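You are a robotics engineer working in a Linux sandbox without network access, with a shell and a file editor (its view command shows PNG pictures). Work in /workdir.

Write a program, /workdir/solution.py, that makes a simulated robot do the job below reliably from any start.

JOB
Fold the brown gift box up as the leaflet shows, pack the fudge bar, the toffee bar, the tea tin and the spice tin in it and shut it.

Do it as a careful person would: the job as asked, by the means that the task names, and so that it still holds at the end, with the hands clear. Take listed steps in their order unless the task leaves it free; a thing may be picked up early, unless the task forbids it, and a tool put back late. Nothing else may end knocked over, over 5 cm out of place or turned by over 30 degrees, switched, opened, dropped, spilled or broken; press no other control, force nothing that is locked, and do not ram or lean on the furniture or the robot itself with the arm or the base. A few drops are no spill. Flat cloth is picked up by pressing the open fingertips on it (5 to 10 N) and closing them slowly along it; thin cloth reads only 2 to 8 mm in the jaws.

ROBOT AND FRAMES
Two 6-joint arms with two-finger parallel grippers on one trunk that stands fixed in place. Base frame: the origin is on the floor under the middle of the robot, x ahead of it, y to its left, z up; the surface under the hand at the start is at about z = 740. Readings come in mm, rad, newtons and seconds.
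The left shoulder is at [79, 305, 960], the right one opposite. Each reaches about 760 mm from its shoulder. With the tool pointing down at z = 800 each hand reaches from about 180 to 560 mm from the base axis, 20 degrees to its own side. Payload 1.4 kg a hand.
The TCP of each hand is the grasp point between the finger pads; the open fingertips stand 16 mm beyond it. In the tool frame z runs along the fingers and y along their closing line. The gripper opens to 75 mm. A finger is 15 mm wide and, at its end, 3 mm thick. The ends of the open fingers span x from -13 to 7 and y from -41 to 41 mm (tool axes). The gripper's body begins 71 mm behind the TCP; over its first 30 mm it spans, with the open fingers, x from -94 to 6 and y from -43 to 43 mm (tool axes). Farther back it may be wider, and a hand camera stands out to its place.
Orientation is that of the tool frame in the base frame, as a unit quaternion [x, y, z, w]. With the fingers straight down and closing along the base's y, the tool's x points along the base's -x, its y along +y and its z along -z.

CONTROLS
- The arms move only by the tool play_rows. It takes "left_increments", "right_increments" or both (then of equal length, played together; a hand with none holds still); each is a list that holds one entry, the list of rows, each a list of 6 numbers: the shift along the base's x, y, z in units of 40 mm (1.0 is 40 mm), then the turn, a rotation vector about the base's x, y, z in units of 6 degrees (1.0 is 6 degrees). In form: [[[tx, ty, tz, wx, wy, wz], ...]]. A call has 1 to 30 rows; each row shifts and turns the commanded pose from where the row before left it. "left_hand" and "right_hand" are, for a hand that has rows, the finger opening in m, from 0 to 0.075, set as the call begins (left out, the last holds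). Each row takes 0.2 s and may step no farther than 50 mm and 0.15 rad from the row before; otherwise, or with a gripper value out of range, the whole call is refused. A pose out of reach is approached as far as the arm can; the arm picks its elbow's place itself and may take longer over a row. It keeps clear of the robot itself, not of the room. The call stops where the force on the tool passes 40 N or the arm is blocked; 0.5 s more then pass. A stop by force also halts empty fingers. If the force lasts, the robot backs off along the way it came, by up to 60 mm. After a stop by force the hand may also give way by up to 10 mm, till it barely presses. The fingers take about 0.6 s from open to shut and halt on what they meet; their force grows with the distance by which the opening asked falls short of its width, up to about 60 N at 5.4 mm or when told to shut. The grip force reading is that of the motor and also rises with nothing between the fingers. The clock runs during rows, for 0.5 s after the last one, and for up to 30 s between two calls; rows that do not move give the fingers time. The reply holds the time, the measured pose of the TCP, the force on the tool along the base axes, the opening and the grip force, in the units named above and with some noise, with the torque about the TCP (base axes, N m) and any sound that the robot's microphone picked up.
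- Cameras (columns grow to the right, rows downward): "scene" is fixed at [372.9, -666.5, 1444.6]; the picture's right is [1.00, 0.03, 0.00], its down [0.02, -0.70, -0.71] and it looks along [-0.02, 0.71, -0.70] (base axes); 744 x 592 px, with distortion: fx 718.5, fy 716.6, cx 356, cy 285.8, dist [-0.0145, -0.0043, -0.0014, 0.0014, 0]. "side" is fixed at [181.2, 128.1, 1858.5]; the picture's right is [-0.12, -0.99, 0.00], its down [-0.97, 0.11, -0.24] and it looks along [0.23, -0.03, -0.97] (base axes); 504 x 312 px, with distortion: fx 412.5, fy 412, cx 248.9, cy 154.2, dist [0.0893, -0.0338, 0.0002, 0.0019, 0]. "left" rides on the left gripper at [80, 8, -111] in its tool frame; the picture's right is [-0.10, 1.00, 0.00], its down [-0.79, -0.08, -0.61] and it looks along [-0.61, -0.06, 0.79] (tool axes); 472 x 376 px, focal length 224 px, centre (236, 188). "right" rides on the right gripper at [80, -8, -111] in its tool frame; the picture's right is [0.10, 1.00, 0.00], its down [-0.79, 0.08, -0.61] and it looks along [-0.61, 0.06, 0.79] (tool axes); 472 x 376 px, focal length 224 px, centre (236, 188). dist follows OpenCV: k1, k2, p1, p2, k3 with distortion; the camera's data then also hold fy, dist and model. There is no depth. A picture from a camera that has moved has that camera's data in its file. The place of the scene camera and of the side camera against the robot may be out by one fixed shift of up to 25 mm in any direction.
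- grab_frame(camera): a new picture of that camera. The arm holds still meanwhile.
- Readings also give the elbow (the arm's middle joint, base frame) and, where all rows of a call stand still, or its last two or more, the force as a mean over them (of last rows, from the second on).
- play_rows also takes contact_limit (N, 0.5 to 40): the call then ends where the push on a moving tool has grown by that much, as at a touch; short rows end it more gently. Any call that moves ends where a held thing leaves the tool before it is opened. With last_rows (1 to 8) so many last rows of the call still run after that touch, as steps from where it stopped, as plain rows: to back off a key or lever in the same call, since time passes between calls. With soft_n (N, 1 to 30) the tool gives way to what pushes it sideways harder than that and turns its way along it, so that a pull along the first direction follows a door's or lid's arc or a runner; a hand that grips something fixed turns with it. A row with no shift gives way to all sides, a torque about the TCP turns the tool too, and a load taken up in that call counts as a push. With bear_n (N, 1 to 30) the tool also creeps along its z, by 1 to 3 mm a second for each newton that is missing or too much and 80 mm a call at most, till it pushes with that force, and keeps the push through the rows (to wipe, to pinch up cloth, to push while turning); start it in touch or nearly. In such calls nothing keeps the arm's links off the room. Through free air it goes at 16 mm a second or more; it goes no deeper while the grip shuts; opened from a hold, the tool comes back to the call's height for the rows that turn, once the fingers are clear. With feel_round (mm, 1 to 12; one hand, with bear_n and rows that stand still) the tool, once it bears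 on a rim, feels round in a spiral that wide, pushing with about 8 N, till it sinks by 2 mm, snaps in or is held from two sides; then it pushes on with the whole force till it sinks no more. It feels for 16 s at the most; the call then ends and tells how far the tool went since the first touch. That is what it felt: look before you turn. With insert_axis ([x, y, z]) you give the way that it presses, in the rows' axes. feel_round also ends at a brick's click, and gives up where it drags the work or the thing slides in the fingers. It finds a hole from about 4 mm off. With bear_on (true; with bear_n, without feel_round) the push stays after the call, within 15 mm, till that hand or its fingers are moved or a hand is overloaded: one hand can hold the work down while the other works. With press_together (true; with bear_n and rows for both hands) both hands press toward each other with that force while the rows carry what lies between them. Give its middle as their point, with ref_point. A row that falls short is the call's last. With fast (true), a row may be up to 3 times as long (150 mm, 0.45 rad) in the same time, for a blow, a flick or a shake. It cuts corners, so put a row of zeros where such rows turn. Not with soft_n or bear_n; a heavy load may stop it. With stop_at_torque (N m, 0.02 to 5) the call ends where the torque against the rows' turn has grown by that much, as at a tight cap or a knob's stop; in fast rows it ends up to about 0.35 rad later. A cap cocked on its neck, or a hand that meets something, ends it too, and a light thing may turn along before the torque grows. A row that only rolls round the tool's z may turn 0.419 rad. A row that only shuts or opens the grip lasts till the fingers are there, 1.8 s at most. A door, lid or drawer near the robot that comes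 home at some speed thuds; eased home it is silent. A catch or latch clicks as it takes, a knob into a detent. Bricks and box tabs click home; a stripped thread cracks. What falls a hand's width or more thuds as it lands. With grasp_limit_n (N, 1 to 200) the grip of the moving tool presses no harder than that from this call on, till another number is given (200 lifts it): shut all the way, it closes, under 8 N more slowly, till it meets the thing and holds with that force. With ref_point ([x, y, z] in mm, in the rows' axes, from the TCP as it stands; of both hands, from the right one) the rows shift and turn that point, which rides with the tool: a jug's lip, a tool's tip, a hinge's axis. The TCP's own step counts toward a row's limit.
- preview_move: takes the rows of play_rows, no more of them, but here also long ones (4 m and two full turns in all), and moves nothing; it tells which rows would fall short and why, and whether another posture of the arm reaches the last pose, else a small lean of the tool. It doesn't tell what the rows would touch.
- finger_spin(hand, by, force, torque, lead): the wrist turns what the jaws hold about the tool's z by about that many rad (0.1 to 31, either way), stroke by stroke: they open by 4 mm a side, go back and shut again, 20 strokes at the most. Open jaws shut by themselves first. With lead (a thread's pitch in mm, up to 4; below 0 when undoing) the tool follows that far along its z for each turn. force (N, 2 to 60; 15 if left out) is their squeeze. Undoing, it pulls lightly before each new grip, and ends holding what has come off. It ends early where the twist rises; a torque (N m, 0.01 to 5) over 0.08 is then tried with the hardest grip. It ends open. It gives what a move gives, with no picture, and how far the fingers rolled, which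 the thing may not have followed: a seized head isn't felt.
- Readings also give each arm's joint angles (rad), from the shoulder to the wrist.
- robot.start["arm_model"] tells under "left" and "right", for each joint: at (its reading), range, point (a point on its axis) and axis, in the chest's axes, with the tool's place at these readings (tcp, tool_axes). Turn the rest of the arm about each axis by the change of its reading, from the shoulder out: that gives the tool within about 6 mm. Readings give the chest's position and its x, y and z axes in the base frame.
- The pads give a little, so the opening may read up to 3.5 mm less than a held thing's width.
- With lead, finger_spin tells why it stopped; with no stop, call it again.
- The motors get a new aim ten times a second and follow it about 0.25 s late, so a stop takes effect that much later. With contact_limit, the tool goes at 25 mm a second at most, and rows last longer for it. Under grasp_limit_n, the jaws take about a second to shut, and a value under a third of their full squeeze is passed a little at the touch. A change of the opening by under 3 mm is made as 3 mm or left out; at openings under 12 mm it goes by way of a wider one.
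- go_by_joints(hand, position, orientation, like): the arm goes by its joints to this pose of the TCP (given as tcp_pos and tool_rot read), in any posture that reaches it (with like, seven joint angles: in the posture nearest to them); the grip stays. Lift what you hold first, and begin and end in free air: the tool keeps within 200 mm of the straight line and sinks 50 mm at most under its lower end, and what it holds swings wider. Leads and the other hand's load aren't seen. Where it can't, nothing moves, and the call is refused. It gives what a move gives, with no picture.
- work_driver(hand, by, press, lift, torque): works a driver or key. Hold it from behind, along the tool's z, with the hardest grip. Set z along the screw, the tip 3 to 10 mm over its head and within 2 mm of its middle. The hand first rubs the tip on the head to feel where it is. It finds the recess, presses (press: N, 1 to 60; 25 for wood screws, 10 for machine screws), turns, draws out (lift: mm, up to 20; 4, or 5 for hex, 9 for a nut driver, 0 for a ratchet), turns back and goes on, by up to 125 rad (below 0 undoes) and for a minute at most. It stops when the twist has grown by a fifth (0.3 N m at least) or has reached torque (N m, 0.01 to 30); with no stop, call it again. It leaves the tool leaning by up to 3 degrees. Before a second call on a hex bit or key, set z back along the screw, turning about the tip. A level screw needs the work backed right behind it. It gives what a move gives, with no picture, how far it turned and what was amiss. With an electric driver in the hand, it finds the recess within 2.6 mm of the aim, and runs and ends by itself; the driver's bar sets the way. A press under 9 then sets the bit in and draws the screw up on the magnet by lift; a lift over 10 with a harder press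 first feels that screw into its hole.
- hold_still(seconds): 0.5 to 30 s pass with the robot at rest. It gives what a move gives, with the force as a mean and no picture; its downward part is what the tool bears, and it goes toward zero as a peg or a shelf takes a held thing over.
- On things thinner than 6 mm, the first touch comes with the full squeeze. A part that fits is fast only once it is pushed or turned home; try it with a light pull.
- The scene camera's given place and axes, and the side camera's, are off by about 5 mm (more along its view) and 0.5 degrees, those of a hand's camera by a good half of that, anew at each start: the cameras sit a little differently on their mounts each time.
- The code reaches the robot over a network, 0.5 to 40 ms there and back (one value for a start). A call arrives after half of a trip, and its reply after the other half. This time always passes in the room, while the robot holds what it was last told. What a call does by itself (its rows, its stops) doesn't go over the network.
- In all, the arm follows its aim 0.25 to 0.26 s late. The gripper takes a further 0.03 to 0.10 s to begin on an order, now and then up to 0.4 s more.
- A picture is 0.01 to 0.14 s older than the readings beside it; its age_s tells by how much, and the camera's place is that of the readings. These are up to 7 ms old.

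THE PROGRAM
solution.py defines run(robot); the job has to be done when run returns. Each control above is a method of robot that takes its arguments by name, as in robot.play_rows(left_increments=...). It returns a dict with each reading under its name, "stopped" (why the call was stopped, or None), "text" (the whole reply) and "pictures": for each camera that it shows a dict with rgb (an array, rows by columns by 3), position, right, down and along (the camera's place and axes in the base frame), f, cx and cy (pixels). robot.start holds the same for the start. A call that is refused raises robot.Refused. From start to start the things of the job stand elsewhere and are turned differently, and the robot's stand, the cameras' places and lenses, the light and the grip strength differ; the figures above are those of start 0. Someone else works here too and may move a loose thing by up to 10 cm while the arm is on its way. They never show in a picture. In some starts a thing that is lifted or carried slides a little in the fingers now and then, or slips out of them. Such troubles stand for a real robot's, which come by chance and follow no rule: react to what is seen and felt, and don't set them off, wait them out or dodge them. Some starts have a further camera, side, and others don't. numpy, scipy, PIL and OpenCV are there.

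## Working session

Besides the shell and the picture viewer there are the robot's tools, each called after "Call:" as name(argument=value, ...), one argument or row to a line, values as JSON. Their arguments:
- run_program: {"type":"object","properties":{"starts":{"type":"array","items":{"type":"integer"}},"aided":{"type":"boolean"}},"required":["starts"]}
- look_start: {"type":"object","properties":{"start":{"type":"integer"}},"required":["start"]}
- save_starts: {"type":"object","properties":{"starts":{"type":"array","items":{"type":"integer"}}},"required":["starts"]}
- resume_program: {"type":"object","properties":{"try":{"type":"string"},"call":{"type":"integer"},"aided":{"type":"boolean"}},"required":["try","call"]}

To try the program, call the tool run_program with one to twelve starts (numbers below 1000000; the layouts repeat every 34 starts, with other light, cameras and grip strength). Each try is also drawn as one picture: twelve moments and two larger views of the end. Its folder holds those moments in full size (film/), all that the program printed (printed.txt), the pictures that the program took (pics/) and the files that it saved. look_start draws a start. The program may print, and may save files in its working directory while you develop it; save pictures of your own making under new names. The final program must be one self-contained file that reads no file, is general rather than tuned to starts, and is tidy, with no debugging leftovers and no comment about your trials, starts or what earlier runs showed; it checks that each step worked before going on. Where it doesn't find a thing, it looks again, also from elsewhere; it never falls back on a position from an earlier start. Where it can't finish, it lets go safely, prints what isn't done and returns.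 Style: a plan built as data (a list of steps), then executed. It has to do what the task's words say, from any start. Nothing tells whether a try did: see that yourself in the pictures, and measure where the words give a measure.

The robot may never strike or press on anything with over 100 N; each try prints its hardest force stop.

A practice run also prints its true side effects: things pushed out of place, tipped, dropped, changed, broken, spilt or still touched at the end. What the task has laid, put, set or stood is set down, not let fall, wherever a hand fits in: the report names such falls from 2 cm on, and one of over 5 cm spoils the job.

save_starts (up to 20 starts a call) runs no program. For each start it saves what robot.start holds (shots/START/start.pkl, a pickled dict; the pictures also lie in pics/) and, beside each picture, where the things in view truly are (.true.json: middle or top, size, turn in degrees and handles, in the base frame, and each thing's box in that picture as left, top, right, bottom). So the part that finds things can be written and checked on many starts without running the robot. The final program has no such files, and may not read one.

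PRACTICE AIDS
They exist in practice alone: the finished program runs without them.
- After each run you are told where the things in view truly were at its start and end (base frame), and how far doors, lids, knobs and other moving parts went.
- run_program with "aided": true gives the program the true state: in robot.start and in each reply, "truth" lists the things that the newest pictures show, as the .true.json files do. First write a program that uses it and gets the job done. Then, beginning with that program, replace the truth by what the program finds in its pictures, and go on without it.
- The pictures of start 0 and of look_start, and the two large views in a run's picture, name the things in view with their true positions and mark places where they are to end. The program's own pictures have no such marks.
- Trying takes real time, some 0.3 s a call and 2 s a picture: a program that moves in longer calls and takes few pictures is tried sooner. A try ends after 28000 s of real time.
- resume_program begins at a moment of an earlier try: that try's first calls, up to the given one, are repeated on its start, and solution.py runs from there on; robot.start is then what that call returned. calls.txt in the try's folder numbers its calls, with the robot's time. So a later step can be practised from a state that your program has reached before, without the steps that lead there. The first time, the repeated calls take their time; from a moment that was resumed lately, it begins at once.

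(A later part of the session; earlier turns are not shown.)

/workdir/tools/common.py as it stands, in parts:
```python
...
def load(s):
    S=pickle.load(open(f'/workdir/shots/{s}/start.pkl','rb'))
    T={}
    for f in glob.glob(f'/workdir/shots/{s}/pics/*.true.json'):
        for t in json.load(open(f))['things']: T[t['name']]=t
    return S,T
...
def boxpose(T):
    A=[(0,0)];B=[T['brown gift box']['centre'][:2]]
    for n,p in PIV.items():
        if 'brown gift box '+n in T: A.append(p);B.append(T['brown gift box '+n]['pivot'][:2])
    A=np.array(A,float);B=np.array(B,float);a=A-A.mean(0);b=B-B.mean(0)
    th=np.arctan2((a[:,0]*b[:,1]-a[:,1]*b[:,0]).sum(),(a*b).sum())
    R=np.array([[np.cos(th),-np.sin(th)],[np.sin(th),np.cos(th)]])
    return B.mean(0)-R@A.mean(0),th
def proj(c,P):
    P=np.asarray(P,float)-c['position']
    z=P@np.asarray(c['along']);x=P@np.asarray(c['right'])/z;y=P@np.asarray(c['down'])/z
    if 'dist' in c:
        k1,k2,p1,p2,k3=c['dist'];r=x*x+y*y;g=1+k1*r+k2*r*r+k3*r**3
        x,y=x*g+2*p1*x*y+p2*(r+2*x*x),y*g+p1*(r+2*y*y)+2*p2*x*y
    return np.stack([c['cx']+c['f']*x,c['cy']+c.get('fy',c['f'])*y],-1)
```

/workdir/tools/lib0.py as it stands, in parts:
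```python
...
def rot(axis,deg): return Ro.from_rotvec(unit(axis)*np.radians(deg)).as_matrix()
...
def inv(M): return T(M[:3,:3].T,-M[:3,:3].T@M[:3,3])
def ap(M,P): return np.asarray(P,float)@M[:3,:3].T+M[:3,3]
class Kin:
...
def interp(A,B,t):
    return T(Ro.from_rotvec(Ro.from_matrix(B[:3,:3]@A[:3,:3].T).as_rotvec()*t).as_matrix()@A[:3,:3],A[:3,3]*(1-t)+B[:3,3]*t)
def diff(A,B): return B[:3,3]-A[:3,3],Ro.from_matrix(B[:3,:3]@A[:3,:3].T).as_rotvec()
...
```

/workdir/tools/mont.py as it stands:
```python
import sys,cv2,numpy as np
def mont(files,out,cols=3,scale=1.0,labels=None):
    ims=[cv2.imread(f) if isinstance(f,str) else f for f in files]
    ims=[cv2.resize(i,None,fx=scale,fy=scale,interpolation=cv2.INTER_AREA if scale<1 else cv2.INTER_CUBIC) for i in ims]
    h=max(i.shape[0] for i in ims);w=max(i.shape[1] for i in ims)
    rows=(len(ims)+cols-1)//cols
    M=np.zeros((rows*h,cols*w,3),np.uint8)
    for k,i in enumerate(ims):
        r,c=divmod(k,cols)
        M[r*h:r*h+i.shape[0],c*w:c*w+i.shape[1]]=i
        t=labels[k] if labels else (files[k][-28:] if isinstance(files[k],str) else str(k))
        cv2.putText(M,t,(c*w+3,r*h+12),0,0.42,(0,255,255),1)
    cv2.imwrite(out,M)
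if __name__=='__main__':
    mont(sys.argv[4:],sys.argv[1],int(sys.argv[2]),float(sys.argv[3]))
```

Call:
run_program(
  starts=[32],
  aided=true,
)

```text
start 32: the program ran to its end; ended at 152 s after 110 calls; force stops 0; side effects: none; picture: runs/004_start32/film.png
truly, at the start (base frame, mm): brown gift box middle [392.0, 22.0, 741.0], turned 170.0 degrees; fudge bar middle [337.0, 372.0, 751.0], turned -130.0 degrees; brown gift box inside top [392.0, 20.0, 743.0], turned 170.0 degrees; toffee bar middle [591.0, -284.0, 751.0], turned 40.0 degrees; tea tin middle [390.0, 271.0, 751.0], turned 16.0 degrees; spice tin middle [385.0, -361.0, 751.0], turned 137.0 degrees; brown gift box right front ear middle [302.0, 144.0, 741.0], turned to -0.0 degrees (shut 90.0, open 0.0); brown gift box right side middle [284.0, 41.0, 741.0], turned to -0.0 degrees (shut 90.0, open 0.0); brown gift box front wall middle [410.0, 125.0, 741.0], turned to -0.0 degrees (shut 90.0, open 0.0); brown gift box wall top middle [415.0, 154.0, 741.0], turned to -0.0 degrees (shut 90.0, open 0.0); brown gift box inner wall middle [420.0, 182.0, 741.0], turned to -0.0 degrees (shut 90.0, open 0.0); brown gift box right lid wing middle [259.0, -165.0, 741.0], turned to 0.0 degrees (shut 90.0, open 0.0); brown gift box lid middle [357.0, -179.0, 741.0], turned to 0.0 degrees (shut 90.0, open 0.0); brown gift box right back ear middle [266.0, -62.0, 741.0], turned to 0.0 degrees (shut 90.0, open 0.0); brown gift box back wall middle [374.0, -81.0, 741.0], turned to -0.0 degrees (shut 90.0, open 0.0); brown gift box lid flap middle [341.0, -273.0, 741.0], turned to 0.0 degrees (shut 90.0, open 0.0)
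truly, at the end (base frame, mm): brown gift box middle [392.0, 22.0, 741.0], turned 170.0 degrees; fudge bar middle [337.0, 372.0, 751.0], turned -130.0 degrees; brown gift box inside top [392.0, 20.0, 743.0], turned 170.0 degrees; toffee bar middle [591.0, -284.0, 751.0], turned 40.0 degrees; tea tin middle [390.0, 271.0, 751.0], turned 16.0 degrees; spice tin middle [385.0, -361.0, 751.0], turned 137.0 degrees; brown gift box left side middle [500.0, 3.0, 741.0], turned to -0.0 degrees (shut 90.0, open 0.0); brown gift box front wall middle [410.0, 125.0, 741.0], turned to -0.0 degrees (shut 90.0, open 0.0); brown gift box lid middle [357.0, -179.0, 741.0], turned to 0.0 degrees (shut 90.0, open 0.0); brown gift box back wall middle [374.0, -81.0, 741.0], turned to -0.0 degrees (shut 90.0, open 0.0); brown gift box wall top middle [415.0, 154.0, 741.0], turned to -0.0 degrees (shut 90.0, open 0.0); brown gift box left front ear middle [518.0, 107.0, 741.0], turned to -0.0 degrees (shut 90.0, open 0.0); brown gift box left lid wing middle [454.0, -199.0, 741.0], turned to 0.0 degrees (shut 90.0, open 0.0); brown gift box right side middle [284.0, 41.0, 741.0], turned to -0.0 degrees (shut 90.0, open 0.0); brown gift box left back ear middle [482.0, -99.0, 741.0], turned to 0.0 degrees (shut 90.0, open 0.0); brown gift box inner wall middle [420.0, 182.0, 741.0], turned to -0.0 degrees (shut 90.0, open 0.0)
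truly, parts that move: brown gift box right front ear turns from 90 (shut) to 0 (open) degrees: -0 at the start, -0 to -0 on the way, -0 at the end; brown gift box right side turns from 90 (shut) to 0 (open) degrees: -0 at the start, -0 to -0 on the way, -0 at the end; brown gift box front wall turns from 90 (shut) to 0 (open) degrees: -0 at the start, -0 to -0 on the way, -0 at the end; brown gift box wall top turns from 90 (shut) to 0 (open) degrees: -0 at the start, -0 to -0 on the way, -0 at the end; brown gift box inner wall turns from 90 (shut) to 0 (open) degrees: -0 at the start, -0 to -0 on the way, -0 at the end; brown gift box right lid wing turns from 90 (shut) to 0 (open) degrees: 0 at the start, 0 to 0 on the way, 0 at the end; brown gift box lid turns from 90 (shut) to 0 (open) degrees: 0 at the start, 0 to 0 on the way, 0 at the end; brown gift box right back ear turns from 90 (shut) to 0 (open) degrees: 0 at the start, 0 to 0 on the way, 0 at the end
1.  0.] w74.9 r p[ 280 -399  934] e[0.5 0.6 4.3] F[-0.  1.  1.] w74.9
66  l p[328 -16 824] e[-4.5  0.6 -5.3] F[ 0. -2.  0.] w74.9 r p[ 280 -399  934] e[0.5 0.6 4.4] F[0. 1. 1.] w74.9
73  l p[275 397 928] e[-5.2 -2.8 -2.1] F[-2. -2. -2.] w74.9 r p[338  89 812] e[1.5 1.2 3.4] F[-3. -4.  1.] w74.9
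75  l p[275 397 928] e[-5.2 -2.9 -2.1] F[-3. -2. -1.] w74.9 r p[313 -88 826] e[-2.9  0.4 -2.2] F[ 3.  3. -1.] w74.9
78  l p[275 397 928] e[-5.2 -2.8 -2.1] F[-2. -1. -2.] w74.9 r p[435 -44 825] e[0.7 1.6 3.4] F[-5. -3. -0.] w74.9
80  l p[275 397 928] e[-5.2 -2.8 -2.1] F[-2. -1. -2.] w74.9 r p[381 -54 822] e[-0.4 -1.6 -5.6] F[ 2.  3. -0.] w74.9
82  l p[275 397 928] e[-5.2 -2.8 -2.1] F[-2. -1. -2.] w74.9 r p[346 -55 812] e[0.9 3.2 2.1] F[-2. -1.  0.] w74.9
84  l p[275 397 928] e[-5.2 -2.8 -2.1] F[-3. -1. -2.] w74.9 r p[308 -10 875] e[-2.1 -1.6 -9.4] F[ 0. -1. -2.] w74.9
86  l p[275 397 928] e[-5.2 -2.8 -2.1] F[-3. -1. -1.] w74.9 r p[420  38 824] e[-1.7  0.9  4.4] F[-6. -4. -0.] w74.9
90  l p[275 397 928] e[-5.2 -2.8 -2.1] F[-3. -1. -1.] w74.9 r p[339  64 811] e[-1.  -1.2 -8.4] F[ 2.  3. -1.] w74.9
93  l p[275 397 928] e[-5.2 -2.8 -2.1] F[-3. -2. -2.] w74.9 r p[443 -18 863] e[-2.3  2.3  1.1] F[-6. -3. -1.] w74.9
97  l p[275 397 928] e[-5.2 -2.8 -2.1] F[-2. -1. -2.] w74.9 r p[286 -39 895] e[-2.6 -0.  -4.2] F[1. 2. 0.] w74.9
99  l p[275 397 928] e[-5.2 -2.8 -2.1] F[-2. -1. -0.] w74.9 r p[306  -1 840] e[-4.3 -0.3 -1.4] F[-2. -2.  1.] w74.9
104  l p[275 397 928] e[-5.2 -2.8 -2.1] F[-3. -1. -2.] w74.9 r p[389  -4 827] e[-1.6  3.6  2.2] F[-4. -3. -0.] w74.9
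107  l p[275 397 928] e[-5.2 -2.8 -2.1] F[-2. -1. -1.] w74.9 r p[365  12 805] e[-0.  -0.6 -7.4] F[ 4.  1. -2.] w74.9
109  l p[275 397 928] e[-5.2 -2.8 -2.1] F[-2. -1. -1.] w74.9 r p[ 384 -106  893] e[-3.3  2.1 -0.5] F[-1.  0. -1.] w74.9
112  l p[275 397 928] e[-5.2 -2.8 -2.1] F[-2. -1. -2.] w74.9 r p[336 -85 855] e[-0.2 -1.2 -3.9] F[ 3.  1. -0.] w74.9
114  l p[275 397 928] e[-5.2 -2.8 -2.1] F[-2. -1. -2.] w74.9 r p[406 -73 883] e[-1.9  0.5  1.5] F[-4. -3. -1.] w74.9
116  l p[275 397 928] e[-5.2 -2.8 -2.1] F[-3. -2. -1.] w74.9 r p[289 -17 897] e[-0.9  0.7 -1.9] F[3. 4. 0.] w74.9
118  l p[275 397 928] e[-5.2 -2.8 -2.1] F[-3. -1. -1.] w74.9 r p[392 -19 796] e[-1.   3.9  2.4] F[-6. -5.  1.] w74.9
122  l p[275 397 928] e[-5.2 -2.8 -2.1] F[-3. -2. -2.] w74.9 r p[343   1 838] e[-3.2 -0.7 -5.3] F[ 3.  5. -0.] w74.9
126  l p[275 397 928] e[-5.2 -2.8 -2.1] F[-2. -1. -1.] w74.9 r p[339 -42 866] e[-4.6  3.8 -5.4] F[ 3.  3. -1.] w74.9
```

```bash
cd /workdir; python3 - <<'E'
import sys; sys.path.insert(0,'tools')
from mont import mont
import pickle
L=pickle.load(open('runs/004_start32/log.pkl','rb'))['log']
mont([l['pic']['rgb'][...,::-1].copy() for l in L if l['tag']=='grip' and l['cam']=='right'],'tmp/m.png',3,1.2)
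mont([l['pic']['rgb'][:260,:,::-1].copy() for l in L if l['tag']=='cal'][::5]+[[l['pic']['rgb'][:260,:,::-1].copy() for l in L if l['cam']=='left'][-1]],'tmp/m2.png',3,1.1)
E
```

```text
(no output)
```

View /workdir/tmp/m.png

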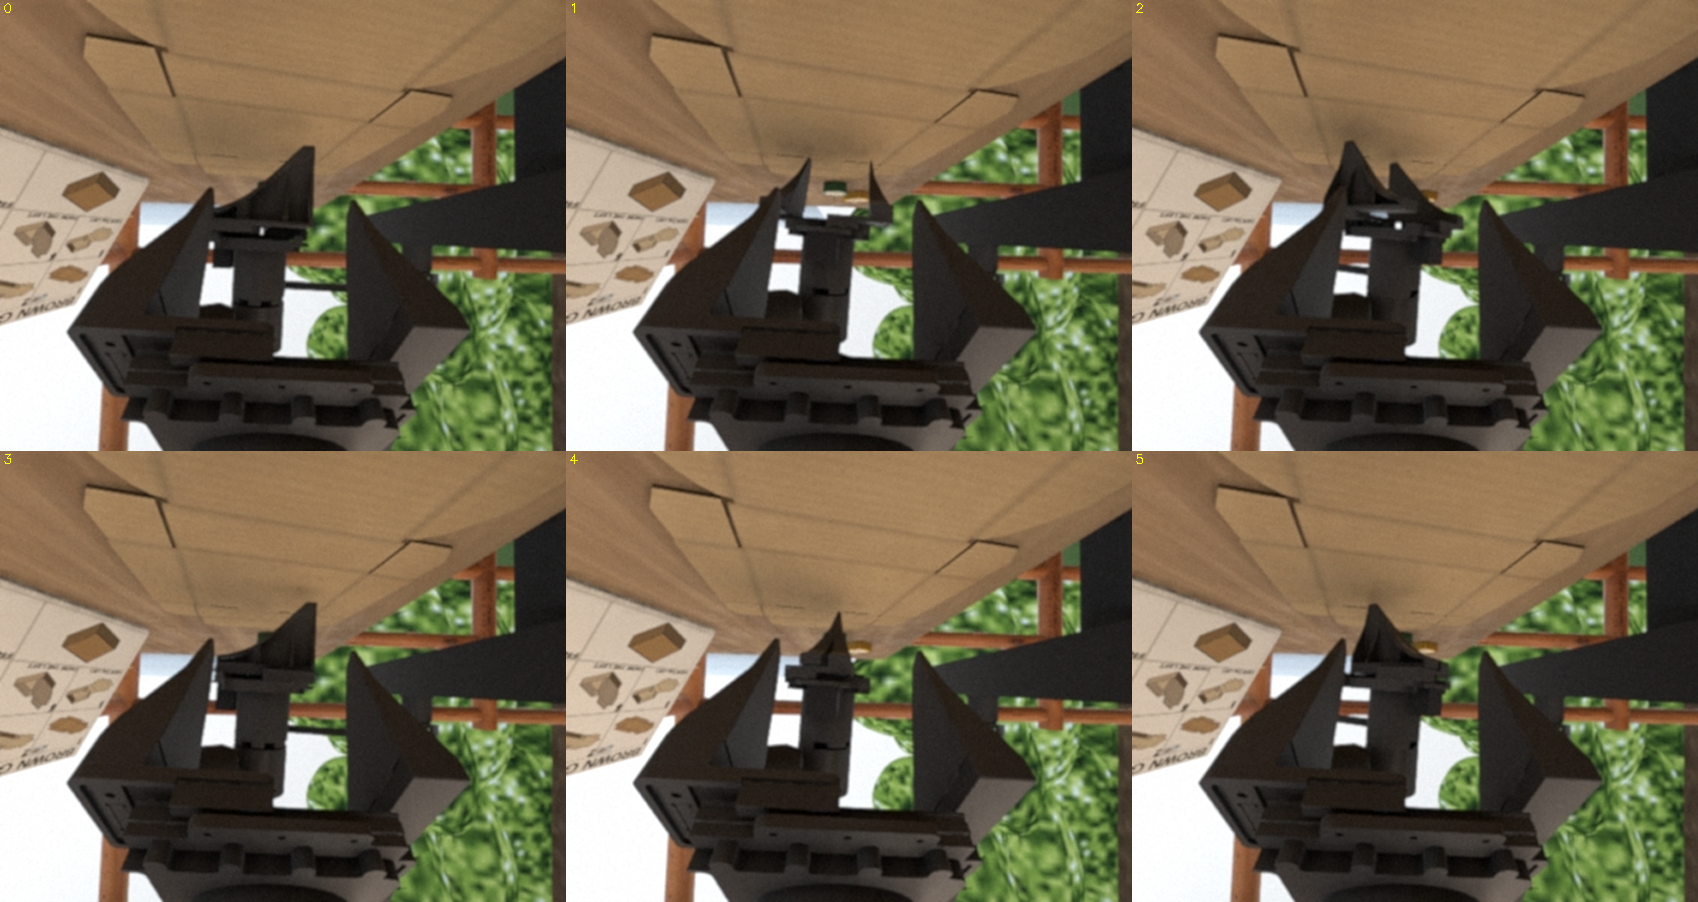

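View /workdir/tmp/m2.png

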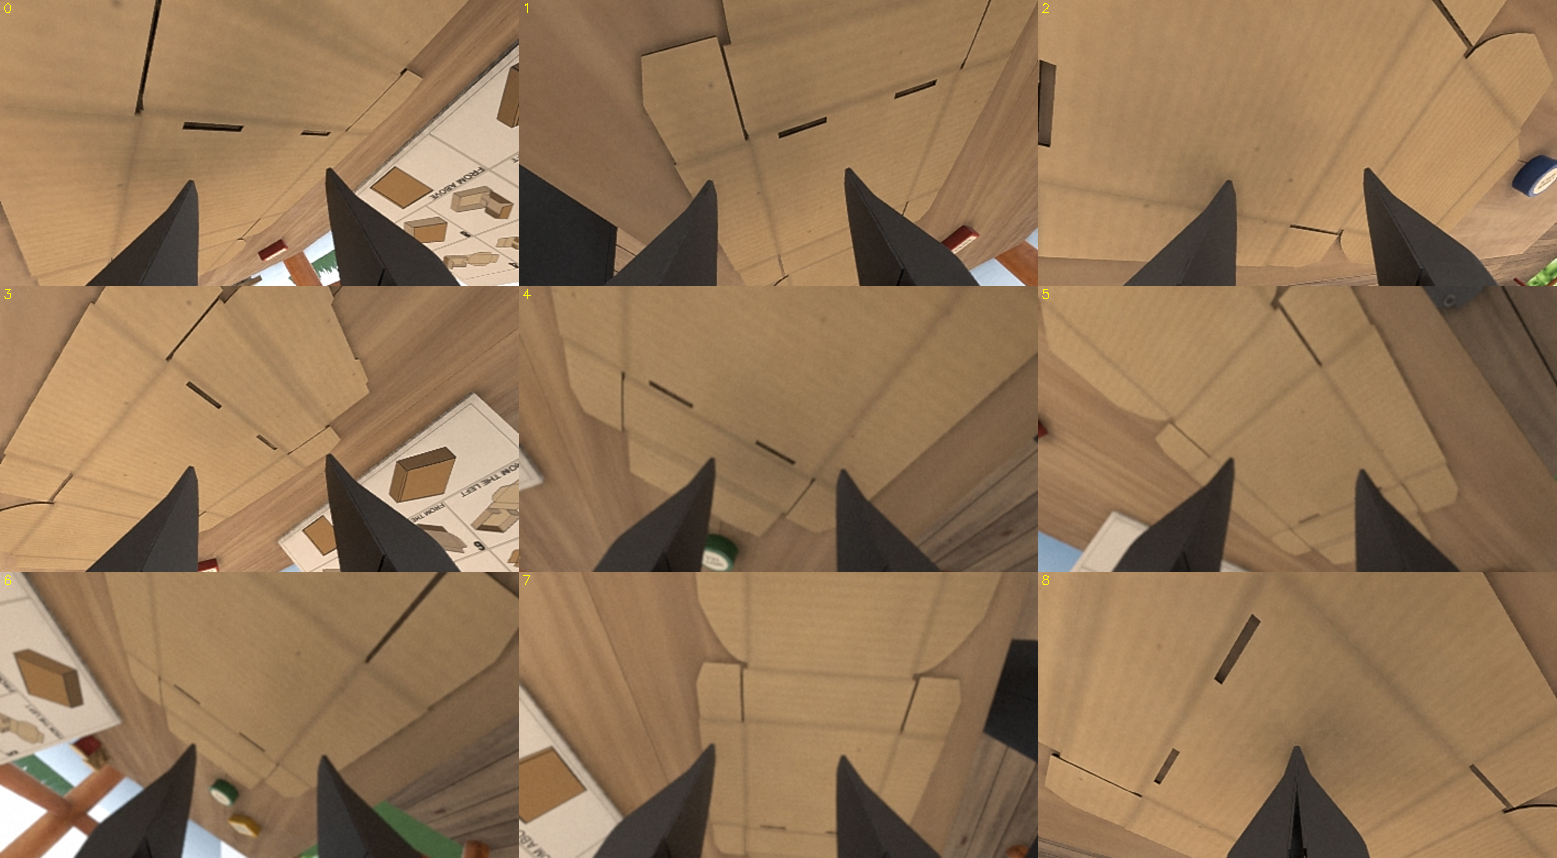

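```bash
cd /workdir; python3 - <<'E'
import sys; sys.path.insert(0,'tools')
from common import *
from mont import mont
def chroma(rgb,s=1.0):
    l=np.log(cv2.GaussianBlur(rgb.astype(np.float32),(0,0),s)+4)
    return 2.6*l[...,1]-1.6*l[...,0]-l[...,2]
ims=[]
xs=np.arange(850,100,-2.5);ys=np.arange(700,-700,-2.5)
Y,X=np.meshgrid(ys,xs)
for s,c in [(1,'scene'),(5,'scene'),(6,'scene'),(14,'scene'),(15,'scene'),(29,'scene'),(1,'side'),(5,'side'),(6,'left'),(15,'left'),(7,'right'),(24,'right')]:
    S,T=load(s);cam=S['pictures'][c]
    ch=chroma(cam['rgb'])
    uv=proj(cam,np.stack([X,Y,X*0+742],-1)).astype(np.float32)
    r=cv2.remap(ch,uv[...,0],uv[...,1],cv2.INTER_LINEAR,borderValue=float('nan'))
    r=np.nan_to_num(r-np.nanmedian(r[80:220,120:440]),nan=-1)
    ims.append(cv2.cvtColor(np.clip(100+r*700,0,255).astype(np.uint8),cv2.COLOR_GRAY2BGR))
mont(ims,'tmp/m.png',3,0.95)
E
```

```text
(no output)
```

View /workdir/tmp/m.png

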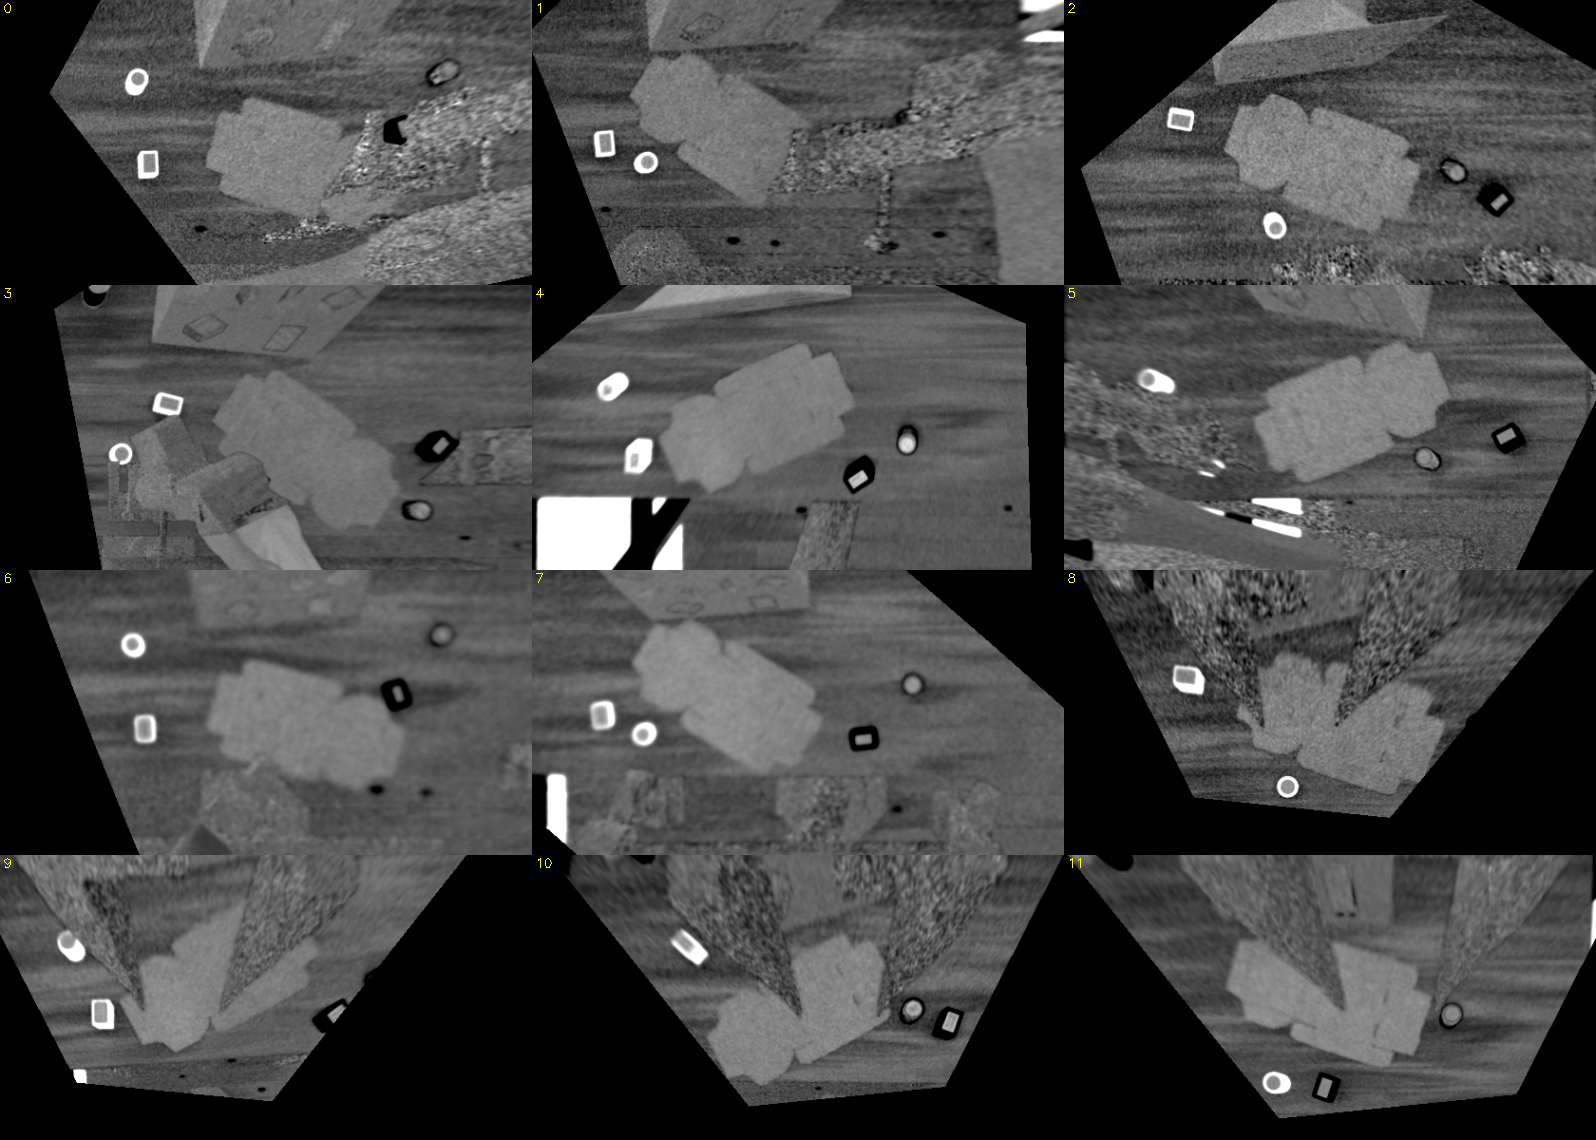

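```bash
cd /workdir; cat > tools/vis0.py <<'E'
import numpy as np,cv2
from lib0 import *
from scipy.ndimage import map_coordinates as mc
TH=2.7
half=[(0,-184.7),(28,-184.7),(29.5,-187.5),(61.5,-187.5),(63,-184.7),(78,-184.7),(81,-130.1),(85.5,-130.1),(86,-134),(122,-134),(133,-114),(133,-76),(135.4,-76),(135.4,76),(133,76),(133,114),(122,133),(86,133),None,(79.5,135),(86,137),(96,143),(105,152),(114,165),(122,182),(122,254),(79.5,270),(79.5,278),(74,278),(63,320),(0,320)]
def samples(step=5):
    P=[];N=[];K=[]
    def seg(a,b,k,m=2.5):
        a=np.array(a,float);b=np.array(b,float);L=np.linalg.norm(b-a)
        if L<7:return
        d=(b-a)/L
        for t in np.linspace(m,L-m,max(1,int(L/step))):
            for s in(1,-1):
                p=a+d*t;P.append([s*p[0],p[1],TH]);N.append([s*d[1],-d[0],0]);K.append(k)
    for a,b in zip(half,half[1:]):
        if a and b: seg(a,b,0)
    seg((28,-72.3),(64,-72.3),1);seg((85,-80),(85,-129),1);seg((85,80),(85,129),1)
    for a,b in [((84,-74),(84,74)),((0,79.1),(82,79.1)),((0,130.1),(78,130.1)),((0,-79.1),(24,-79.1)),((79.5,138),(79.5,268)),((0,278.2),(72,278.2)),((88,75.8),(131,75.8)),((88,-75.8),(131,-75.8))]: seg(a,b,2)
    return np.array(P),np.array(N),np.array(K)
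SP,SN,SK=samples()
def campose(c): 
    R=np.stack([c['right'],c['down'],c['along']],1);return T(Ro.from_matrix(R).as_matrix(),c['position'])
def pix(c,P):
    z=np.maximum(P[...,2],1);x=P[...,0]/z;y=P[...,1]/z
    if 'dist' in c:
        k1,k2,p1,p2,k3=c['dist'];r=x*x+y*y;g=1+k1*r+k2*r*r+k3*r**3
        x,y=x*g+2*p1*x*y+p2*(r+2*x*x),y*g+p1*(r+2*y*y)+2*p2*x*y
    return np.stack([c['cx']+c['f']*x-.5,c['cy']+c.get('fy',c['f'])*y-.5],-1)
def feats(c):
    l=np.log(cv2.GaussianBlur(c['rgb'].astype(np.float32),(0,0),.8)+4)
    ch=2.6*l[...,1]-1.6*l[...,0]-l[...,2];sat=l[...,0]-l[...,2]
    bad=(cv2.GaussianBlur(sat,(0,0),1.5)<.3).astype(np.uint8)
    bad=cv2.dilate(cv2.morphologyEx(bad,cv2.MORPH_OPEN,np.ones((5,5))),np.ones((5,5)))
    return ch,l[...,1],bad.astype(np.float32)
def fit(c,M,ranges=(30,22,14,9,6,4,4),sel=None):
    """M: box->camera"""
    ch,lum,bad=feats(c);M0=M.copy()
    for R in ranges:
        P=SP.copy();eye=inv(M)[:3,3]
        P[(SK==0)&(((eye-P)*SN).sum(1)>0),2]=0
        Q=ap(M,P);u=pix(c,Q);D=np.cross(SN,[0,0,1.])
        t=pix(c,ap(M,P+D))-u;t/=np.linalg.norm(t,axis=1)[:,None]+1e-9;n=t[:,::-1]*[1,-1]
        sc=((pix(c,ap(M,P+SN))-u)*n).sum(1);n*=np.sign(sc)[:,None];sc=abs(sc)
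        ok=(Q[:,2]>30)&(u[:,0]>3)&(u[:,1]>3)&(u[:,0]<ch.shape[1]-4)&(u[:,1]<ch.shape[0]-4)&((SK<2)|(R<10))
        if sel is not None: ok&=sel
        I=np.nonzero(ok)[0];w=8;s=np.arange(-R-w,R+w+1)
        g=u[I,None,None]+n[I,None,None]*s[None,:,None,None]+t[I,None,None]*np.arange(-2,3)[None,None,:,None]*1.2
        get=lambda im: mc(im,[g[...,1],g[...,0]],order=1,mode='nearest').mean(2)
        a,L,B=get(ch),get(lum),get(bad)
        win=lambda x: np.lib.stride_tricks.sliding_window_view(x,2*w+1,1)
        x=np.arange(-w,w+1);sg=3 if R>10 else 1.5
        k=-x*np.exp(-x*x/2/sg**2);k/=k[k>0].sum()
        r0=win(a)@k/.08
        sg=np.clip(sc[I]*1.8,1,3)[:,None];k=(x*x/sg**2-1)*np.exp(-x*x/2/sg**2);k-=k.mean(1,keepdims=True);k/=np.abs(k).sum(1,keepdims=True)/2
        r1=np.einsum('nsk,nk->ns',win(L),k)
        r=np.where(SK[I,None]==0,r0,r1/np.where(SK[I,None]==1,.25,.04))
        r[win(B)[...,w-3:w+4].max(2)>.3]=0
        j=(r*(1-.3*(np.arange(-R,R+1)/R)**2)).argmax(1);good=(j>0)&(j<2*R);j=np.clip(j,1,2*R-1);ii=np.arange(len(I))
        pk=r[ii,j];d=j-R+np.clip(.5*(r[ii,j-1]-r[ii,j+1])/np.minimum(r[ii,j-1]-2*pk+r[ii,j+1],-1e-6),-1,1)
        good&=(pk>.35)&(r[ii,j-1]!=0)&(r[ii,j+1]!=0)
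        I=I[good];tg=u[I]+n[I]*d[good,None];wt=np.clip(pk[good],0,1)
        for it in range(6):
            Q=ap(M,P[I]);uu=pix(c,Q);e=((tg-uu)*n[I]).sum(1)
            G=np.stack([((pix(c,Q+v*.1)-uu)*n[I]).sum(1)*10 for v in np.eye(3)],1);c0=np.array([0,0,140.])
            J=np.c_[G,np.cross(Q-c0,G)];W=wt/(1+(e/max(.6,R/6))**2)
            d6=np.linalg.solve(J.T@(J*W[:,None])+np.diag([1]*3+[5e3]*3)*R*R*.01,J.T@(W*e))
            Rr=Ro.from_rotvec(d6[3:]).as_matrix();M=T(Rr,c0-Rr@c0+d6[:3])@M
    return M,dict(I=I,e=e,mm=e/sc[I],n=int((abs(e)<1).sum()),of=int(ok.sum()),tg=tg)
def draw(c,M,k=1):
    im=cv2.resize(c['rgb'][...,::-1],None,fx=k,fy=k)
    for u in pix(c,ap(M,SP)):
        if abs(u).max()<1e4: cv2.circle(im,tuple(int(round(v)) for v in (u+.5)*k-.5),0,(255,0,0),-1)
    return im
E
cat > tools/cal1.py <<'E'
import sys; sys.path.insert(0,'/workdir/tools')
from vis0 import *
from common import load,boxpose
from mont import mont
np.set_printoptions(suppress=True,linewidth=200,precision=1)
run,st=sys.argv[1],int(sys.argv[2])
L=pickle.load(open(f'runs/{run}/log.pkl','rb'))['log']
c,th=boxpose(load(st)[1]);B=T(rot([0,0,1],np.degrees(th)),[*c,740])
ims=[];out=[]
for l in L:
    if l['tag']!='cal':continue
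    h=l['cam'];C=campose(l['pic']);M,info=fit(l['pic'],inv(C)@B)
    Ct=B@inv(M);rd=T(Ro.from_quat(l['last'][h+'_tool_rot']).as_matrix(),l['last'][h+'_tcp_pos'])
    tt=Ct@inv(C)@rd;d,w=diff(rd,tt)
    print(h[0],info['n'],info['of'],d,np.degrees(w),'tool',np.degrees(rd[:3,:3].T@w),np.degrees(np.array(l['last'][h+'_joint angles'])[Kin.IDX]).round())
    ims.append(draw(l['pic'],M)[:260]);out.append((h,l['last'],rd,tt,info))
pickle.dump(out,open(f'runs/{run}/cal.pkl','wb'))
mont(ims[::7],'tmp/m.png',3,1)
E
python3 tools/cal1.py 004_start32 32
```

```text
l 286 505 [ 2.4  3.1 -7.7] [-1.8  3.2  3. ] tool [ 1.5  1.2 -4.4] [ 43.  21. 141. -24.  99. -34.]
l 179 227 [ 5.2 10.6 -8. ] [-1.2  2.6  4.4] tool [-1.5  1.7 -4.7] [ 24.  15. 110.  48.  85.  87.]
l 341 472 [  3.3   4.4 -10.3] [0.6 0.6 5.2] tool [ 0.4  1.7 -5. ] [ 54.  53.  52.  76. 100.  -5.]
l 175 227 [ 5.2 12.9 -6.9] [-0.7  1.8  4.6] tool [-1.8  1.2 -4.4] [34. 32. 97. 50. 97. 99.]
l 218 338 [ 9.4  6.9 -7.8] [1.8 3.8 4.7] tool [-1.3  1.9 -5.9] [39. 63. 50. 63. 70. 49.]
l 281 518 [-3.   4.3 -9.4] [-0.6  2.8  3.9] tool [ 1.7  0.2 -4.5] [ 45.  13. 139.   3.  92. -64.]
l 342 415 [-3.5  2.1 -7.7] [0.9 2.8 4.5] tool [ 1.8  0.7 -5. ] [ 42.  36.  73.  60.  81. -58.]
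l 348 394 [-6.   3.4 -7.6] [1.2 4.  4. ] tool [ 1.9 -0.2 -5.4] [ 39.  28.  94.  43.  67. -85.]
l 315 447 [  3.1  11.  -13.7] [-0.6  0.7  4.4] tool [ 2.   0.2 -4. ] [ 68.  50.  57.  73. 118. -60.]
l 191 463 [-1.   5.  -9.7] [ 1.1 -0.3  4.9] tool [ 0.9  1.3 -4.8] [ 55.  55.  64.  72.  99. -34.]
l 242 363 [ -4.1  10.6 -11. ] [0.7 3.4 3.9] tool [ 1.8 -1.1 -4.8] [  50.   29.  120.    9.   81. -107.]
l 285 374 [ 7.3  6.5 -6.8] [-1.   2.8  3.8] tool [-1.2  1.5 -4.4] [ 38.  13. 133.   9.  94.  59.]
l 315 414 [-5.3  3.6 -7.8] [-0.2  5.   2.7] tool [ 1.5 -0.4 -5.5] [ 34.  26. 136. -22.  59. -87.]
l 322 515 [ 4.2  5.7 -9.9] [-1.1  1.3  4. ] tool [ 1.   1.7 -3.9] [ 58.  23. 116.  24. 120. -20.]
l 324 489 [-5.4  5.3 -6.8] [1.  1.5 5. ] tool [ 0.8 -1.4 -5. ] [  34.   42.   64.   85.   85. -114.]
l 309 512 [ 2.8  2.1 -7.9] [-1.5  2.3  4.1] tool [ 1.   1.6 -4.5] [ 37.   9. 125.  21. 101. -14.]
l 272 475 [-0.5  6.6 -9.5] [0.4 1.1 5.1] tool [ 1.4  1.2 -4.9] [ 54.  37.  87.  52. 100. -41.]
l 311 505 [ 0.3  2.9 -7.5] [0.4 2.1 4.5] tool [ 0.8  1.8 -4.6] [ 46.  28. 106.  35.  92. -14.]
l 365 505 [ 4.7 -1.6 -4.5] [0.9 2.9 4.3] tool [ 0.4  1.1 -5.1] [20. 47. 77. 59. 66.  6.]
l 194 458 [  3.5   8.7 -12.3] [-0.7  0.4  4.6] tool [ 1.2  1.6 -4.2] [ 64.  43.  88.  44. 120. -26.]
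r 142 208 [  8.4 -10.4  -5.2] [-5.4 -0.8  0.1] tool [-0.2  5.2 -1.4] [ 59.  46.  80.  38.  94. -41.]
r 303 400 [ 4.5 -8.3 -6.7] [-4.   0.3  0. ] tool [-1.9  3.4 -0.7] [ 42.   7. 138.  10.  80. -68.]
r 241 347 [ 2.2 -4.4 -2.9] [-3.7  1.2  0.9] tool [ 2.   3.4 -0.5] [31. 54. 60. 62. 80. -8.]
r 200 298 [ 5.4 -9.  -2.8] [-3.9  0.9  0.4] tool [ 3.2  1.4 -2. ] [ 43.  35.  96.  39. 112.  29.]
r 236 439 [ 2.4 -3.9 -3.4] [-3.6  1.2  0.8] tool [3.6 1.4 0.2] [28. 38. 98. 41. 67. 27.]
r 315 440 [ 6.6 -9.8 -4.2] [-4.  -0.2  0.5] tool [ 3.3  2.  -1.2] [51. 31. 88. 55. 98. 17.]
r 182 230 [ 2.  -5.1 -6.4] [-4.3  0.9  0.2] tool [2.5 3.6 0.3] [36. 50. 71. 42. 68. -4.]
r 153 235 [ 10.7 -11.4  -5.3] [-4.7 -0.3  0.3] tool [-3.2  2.6 -2.2] [ 64.  38. 100.  24. 107. -82.]
r 223 277 [ 0.7 -4.  -4.9] [-3.8  1.1  0.5] tool [1.4 3.8 0.1] [ 30.  50.  61.  59.  68. -20.]
r 264 334 [ 9.6 -9.5 -9.2] [-4.2 -0.8 -0.6] tool [-2.6  2.9 -2. ] [ 63.  -6. 145.   1. 103. -81.]
r 216 281 [ 6.8 -9.7 -8.2] [-4.3 -0.4 -0.2] tool [-0.7  3.9 -1.9] [ 57.  12. 135.  -7.  95. -43.]
r 271 454 [ 2.8 -4.6 -4.2] [-3.3  0.9  1.4] tool [ 3.3 -1.6 -0.4] [32. 55. 63. 71. 76. 73.]
r 193 280 [  4.9  -6.9 -10.4] [-3.9  1.2 -0.9] tool [3.5 2.3 0.5] [ 36.  30. 120.  -7.  69.  20.]
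r 311 384 [ 0.9 -2.2 -4.3] [-3.4  1.9  0.6] tool [ 3.6  1.6 -0.3] [22. 23. 98. 48. 77. 31.]
r 287 420 [ 3.8 -7.8 -5.5] [-3.7  1.1  0.1] tool [0.4 3.9 0.2] [ 32.  15. 118.  30.  69. -33.]
r 286 446 [ 6.2 -6.5 -0.9] [-3.6  1.   0.7] tool [-0.1  3.7 -1. ] [ 39.  41.  71.  67.  95. -38.]
r 286 383 [  5.8 -10.5  -7.7] [-4.1 -0.9  0.3] tool [ 2.1  3.5 -1.1] [ 53.  18. 103.  45.  90. -17.]
r 170 303 [ 4.1 -5.6 -1.1] [-3.6  0.6  1.4] tool [ 3.6  1.2 -1. ] [38. 67. 45. 77. 90. 27.]
r 251 411 [ 8.4 -8.9 -0.1] [-3.4 -1.   0.9] tool [ 0.9  3.4 -1. ] [ 57.  56.  61.  75. 106. -38.]
r 330 404 [ 5.2 -7.2 -2. ] [-3.8  0.5  1. ] tool [ 3.4 -0.7 -1.8] [ 46.  35.  85.  63. 110.  61.]
```

View /workdir/tmp/m.png

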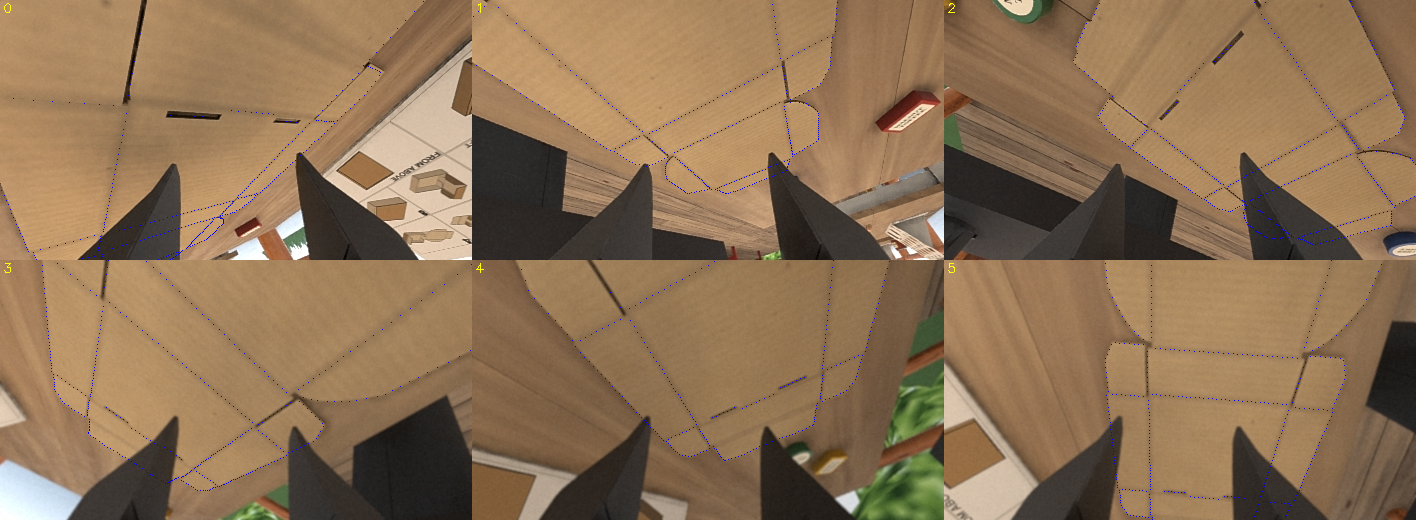

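```bash
cd /workdir; cat > tools/cal2.py <<'E'
import sys; sys.path.insert(0,'/workdir/tools')
from vis0 import *
from scipy.optimize import least_squares
np.set_printoptions(suppress=True,linewidth=200,precision=2)
run=sys.argv[1]
st=pickle.load(open(f'runs/{run}/log.pkl','rb'))['start'];out=pickle.load(open(f'runs/{run}/cal.pkl','rb'))
def grav(k,q):
    M,A,P=k.fk(q,True)
    ms=[(1.2,(P[1]+P[2])/2,1),(1.0,(P[2]+P[3])/2,2),(.45,(P[3]+P[4])/2,3),(.4,P[5],4),(.7,ap(M,[-35,0,-85]),5)]
    return np.array([sum(A[j]@np.cross(c-P[j],[0,0,-9.81*m])/1000 for m,c,i in ms if i>=j) for j in range(6)])
for h in H:
    k=Kin(st['arm_model'][h],np.array(st['chest position']));D=[o for o in out if o[0]==h]
    Q=[np.array(o[1][h+'_joint angles'])[Kin.IDX] for o in D]
    print('fk vs read',np.std([np.r_[d,np.degrees(w)] for d,w in(diff(k.fk(q),o[2]) for q,o in zip(Q,D))],0))
    Gv=[grav(k,q) for q in Q]
    Tq=[k.jac(q)[1].T@np.r_[np.array(o[1][h+'_contact_force'])/1000,o[1][h+'_ft_torque']] for q,o in zip(Q,D)]
    for name,use in [('off',[1,0,0,0,0]),('off+cam',[1,1,0,0,0]),('+grav',[1,1,1,0,0]),('+grav+base',[1,1,1,1,0]),('+tq',[1,1,1,1,1])]:
        def res(x,raw=False):
            X=x.reshape(5,6)*np.array(use)[:,None];r=[]
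            for q,o,g,tq in zip(Q,D,Gv,Tq):
                M=T(Ro.from_rotvec(np.radians(X[3,3:])).as_matrix(),X[3,:3])@k.fk(q+np.radians(X[0]+X[2]*g+X[4]*np.tanh(tq/.1)))@inv(k.fk(q))@o[2]@T(Ro.from_rotvec(np.radians(X[1,3:])).as_matrix(),X[1,:3])
                d,w=diff(M,o[3]);r.append(np.r_[d,np.degrees(w)])
            if raw:return np.array(r)
            return np.r_[(np.array(r)*[1,1,1,3,3,3]).ravel(),x*np.r_[[.05]*6,.2,.2,.2,1,1,1,[.1]*6,.3,.3,.3,10,10,5,[.1]*6]]
        s=least_squares(res,np.zeros(30),loss='soft_l1')
        print(h,name,'rms',np.sqrt((res(s.x,True)**2).mean(0)),*s.x.reshape(5,6)[np.array(use)>0])
E
python3 tools/cal2.py 004_start32
```

```text
fk vs read [0.3  0.24 0.32 0.05 0.05 0.06]
left off rms [3.72 3.65 1.52 0.4  0.42 0.26] [-1.15  1.78 -0.95  0.88 -0.89  3.71]
left off+cam rms [1.05 1.77 0.59 0.41 0.49 0.28] [-1.47  0.47  0.12  0.99 -0.97  3.39] [-5.54 -0.75  4.97 -0.05  0.19  0.01]
left +grav rms [0.95 1.57 0.64 0.48 0.35 0.27] [-1.51 -0.09 -0.55  1.04 -1.03  3.33] [-5.42 -1.1   5.63 -0.06  0.12  0.01] [-0.    0.05  0.11  0.64 -0.67  2.76]
left +grav+base rms [0.73 1.04 0.51 0.24 0.27 0.23] [-0.35 -1.12  0.75  0.75 -1.    4.48] [-5.51 -0.3   5.79 -0.21  0.24 -0.  ] [0.   0.09 0.08 0.53 0.12 0.88] [ 9.29  4.48 -0.4   0.05 -0.07 -0.05]
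left +tq rms [0.73 1.05 0.46 0.23 0.28 0.22] [-0.36 -1.1   0.7   0.79 -1.    4.51] [-5.5  -0.35  5.32 -0.21  0.23 -0.  ] [ 0.    0.1   0.06  0.54  0.1  -0.27] [ 9.26  4.59 -0.72  0.04 -0.07 -0.05] [ 0.08 -0.   -0.06  0.04 -0.07 -0.03]
fk vs read [0.3  0.25 0.25 0.08 0.07 0.07]
right off rms [2.41 4.44 3.04 0.45 0.38 0.24] [-0.28  2.13 -2.48  3.27  2.39 -1.11]
right off+cam rms [2.57 3.53 2.27 0.41 0.45 0.28] [-0.56  1.86 -2.7   3.6   2.46 -1.34] [ 0.35  3.96  2.7  -0.11  0.21 -0.09]
right +grav rms [1.19 2.77 1.55 0.65 0.4  0.25] [-0.6   2.88 -3.4   3.15  2.04 -1.4 ] [ 1.24  2.28  2.77  0.39  0.36 -0.08] [-0.   -0.1   0.09  1.28 -1.2  -6.47]
right +grav+base rms [0.97 0.99 1.09 0.33 0.28 0.19] [ 0.27 -0.36  0.07  2.16  2.03 -0.5 ] [ 0.45  1.36  3.77  0.19  0.2  -0.04] [ 0.    0.03  0.1   0.73  0.57 -4.47] [14.37 -0.21  0.21 -0.22 -0.19  0.06]
right +tq rms [0.81 0.84 0.91 0.32 0.28 0.17] [ 0.27 -0.6  -0.08  2.14  2.11 -0.46] [ 0.31  1.03  3.61  0.19  0.19 -0.03] [ 0.    0.06  0.12  0.86  0.45 -4.13] [13.54 -0.16  0.26 -0.2  -0.14  0.06] [ 0.13 -0.08 -0.11  0.13  0.03  0.01]
```

```bash
cd /workdir; cat > tools/cal3.py <<'E'
import sys; sys.path.insert(0,'/workdir/tools')
from vis0 import *
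np.set_printoptions(suppress=True,linewidth=200,precision=2)
run=sys.argv[1]
D=pickle.load(open(f'runs/{run}/log.pkl','rb'));st=D['start']
for h in H:
    k=Kin(st['arm_model'][h],np.array(st['chest position']));L=[l for l in D['log'] if l['cam']==h and l['tag']=='cal']
    E=[];V=[];TQ=[]
    for a,l in zip(L,L[1:]):
        q=np.array(l['last'][h+'_joint angles'])[Kin.IDX]
        qc,_=k.ik(l['cmd'][h],q);qp,_=k.ik(interp(a['cmd'][h],l['cmd'][h],.85),q)
        E.append(np.degrees(qc-q));V.append(np.degrees(qc-qp));TQ.append(k.jac(q)[1].T@np.r_[np.array(l['last'][h+'_contact_force'])/1000,l['last'][h+'_ft_torque']])
    E,V,TQ=map(np.array,(E,V,TQ))
    for j in range(6):
        m=abs(V[:,j])>.8
        p,n=E[m&(V[:,j]>0),j],E[m&(V[:,j]<0),j]
        print(h,j+1,'pos %.2f+-%.2f neg %.2f+-%.2f'%(p.mean(),p.std(),n.mean(),n.std()),'kp',np.polyfit(np.radians(E[:,j]),TQ[:,j],1))
E
python3 tools/cal3.py 004_start32
python3 - <<'E'
import sys; sys.path.insert(0,'/workdir/tools')
from vis0 import *
from mont import mont
L=pickle.load(open('/workdir/runs/004_start32/log.pkl','rb'))['log']
G=[l for l in L if l['tag']=='grip' and l['cam']=='right']
f=lambda l:(255*(l['pic']['rgb'][110:270,160:320,::-1]/255.)**.55).astype(np.uint8)
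mont([f(G[0]),f(G[1]),f(G[4])],'/workdir/tmp/m.png',3,3.3)
E
```

```text
left 1 pos -0.15+-0.16 neg -0.65+-0.23 kp [-29.47  -0.13]
left 2 pos 0.77+-0.38 neg -0.58+-0.18 kp [14.96  0.07]
left 3 pos 0.38+-0.25 neg -0.50+-0.72 kp [-40.58   0.07]
left 4 pos 0.08+-0.65 neg -0.60+-0.36 kp [17.61  0.22]
left 5 pos 0.49+-0.20 neg -0.60+-0.33 kp [ 4.59 -0.03]
left 6 pos 0.14+-0.25 neg -0.96+-0.17 kp [0.86 0.01]
right 1 pos -0.03+-0.23 neg -0.51+-0.18 kp [-20.     0.01]
right 2 pos 0.81+-0.31 neg -0.98+-0.31 kp [23.81  0.33]
right 3 pos 0.53+-0.32 neg -0.95+-0.44 kp [-80.29  -0.11]
right 4 pos 0.82+-0.24 neg -0.49+-0.36 kp [66.02  0.03]
right 5 pos 0.38+-0.19 neg -0.50+-0.24 kp [-11.02  -0.02]
right 6 pos 0.03+-0.34 neg -0.71+-0.27 kp [ 1.64 -0.02]
```

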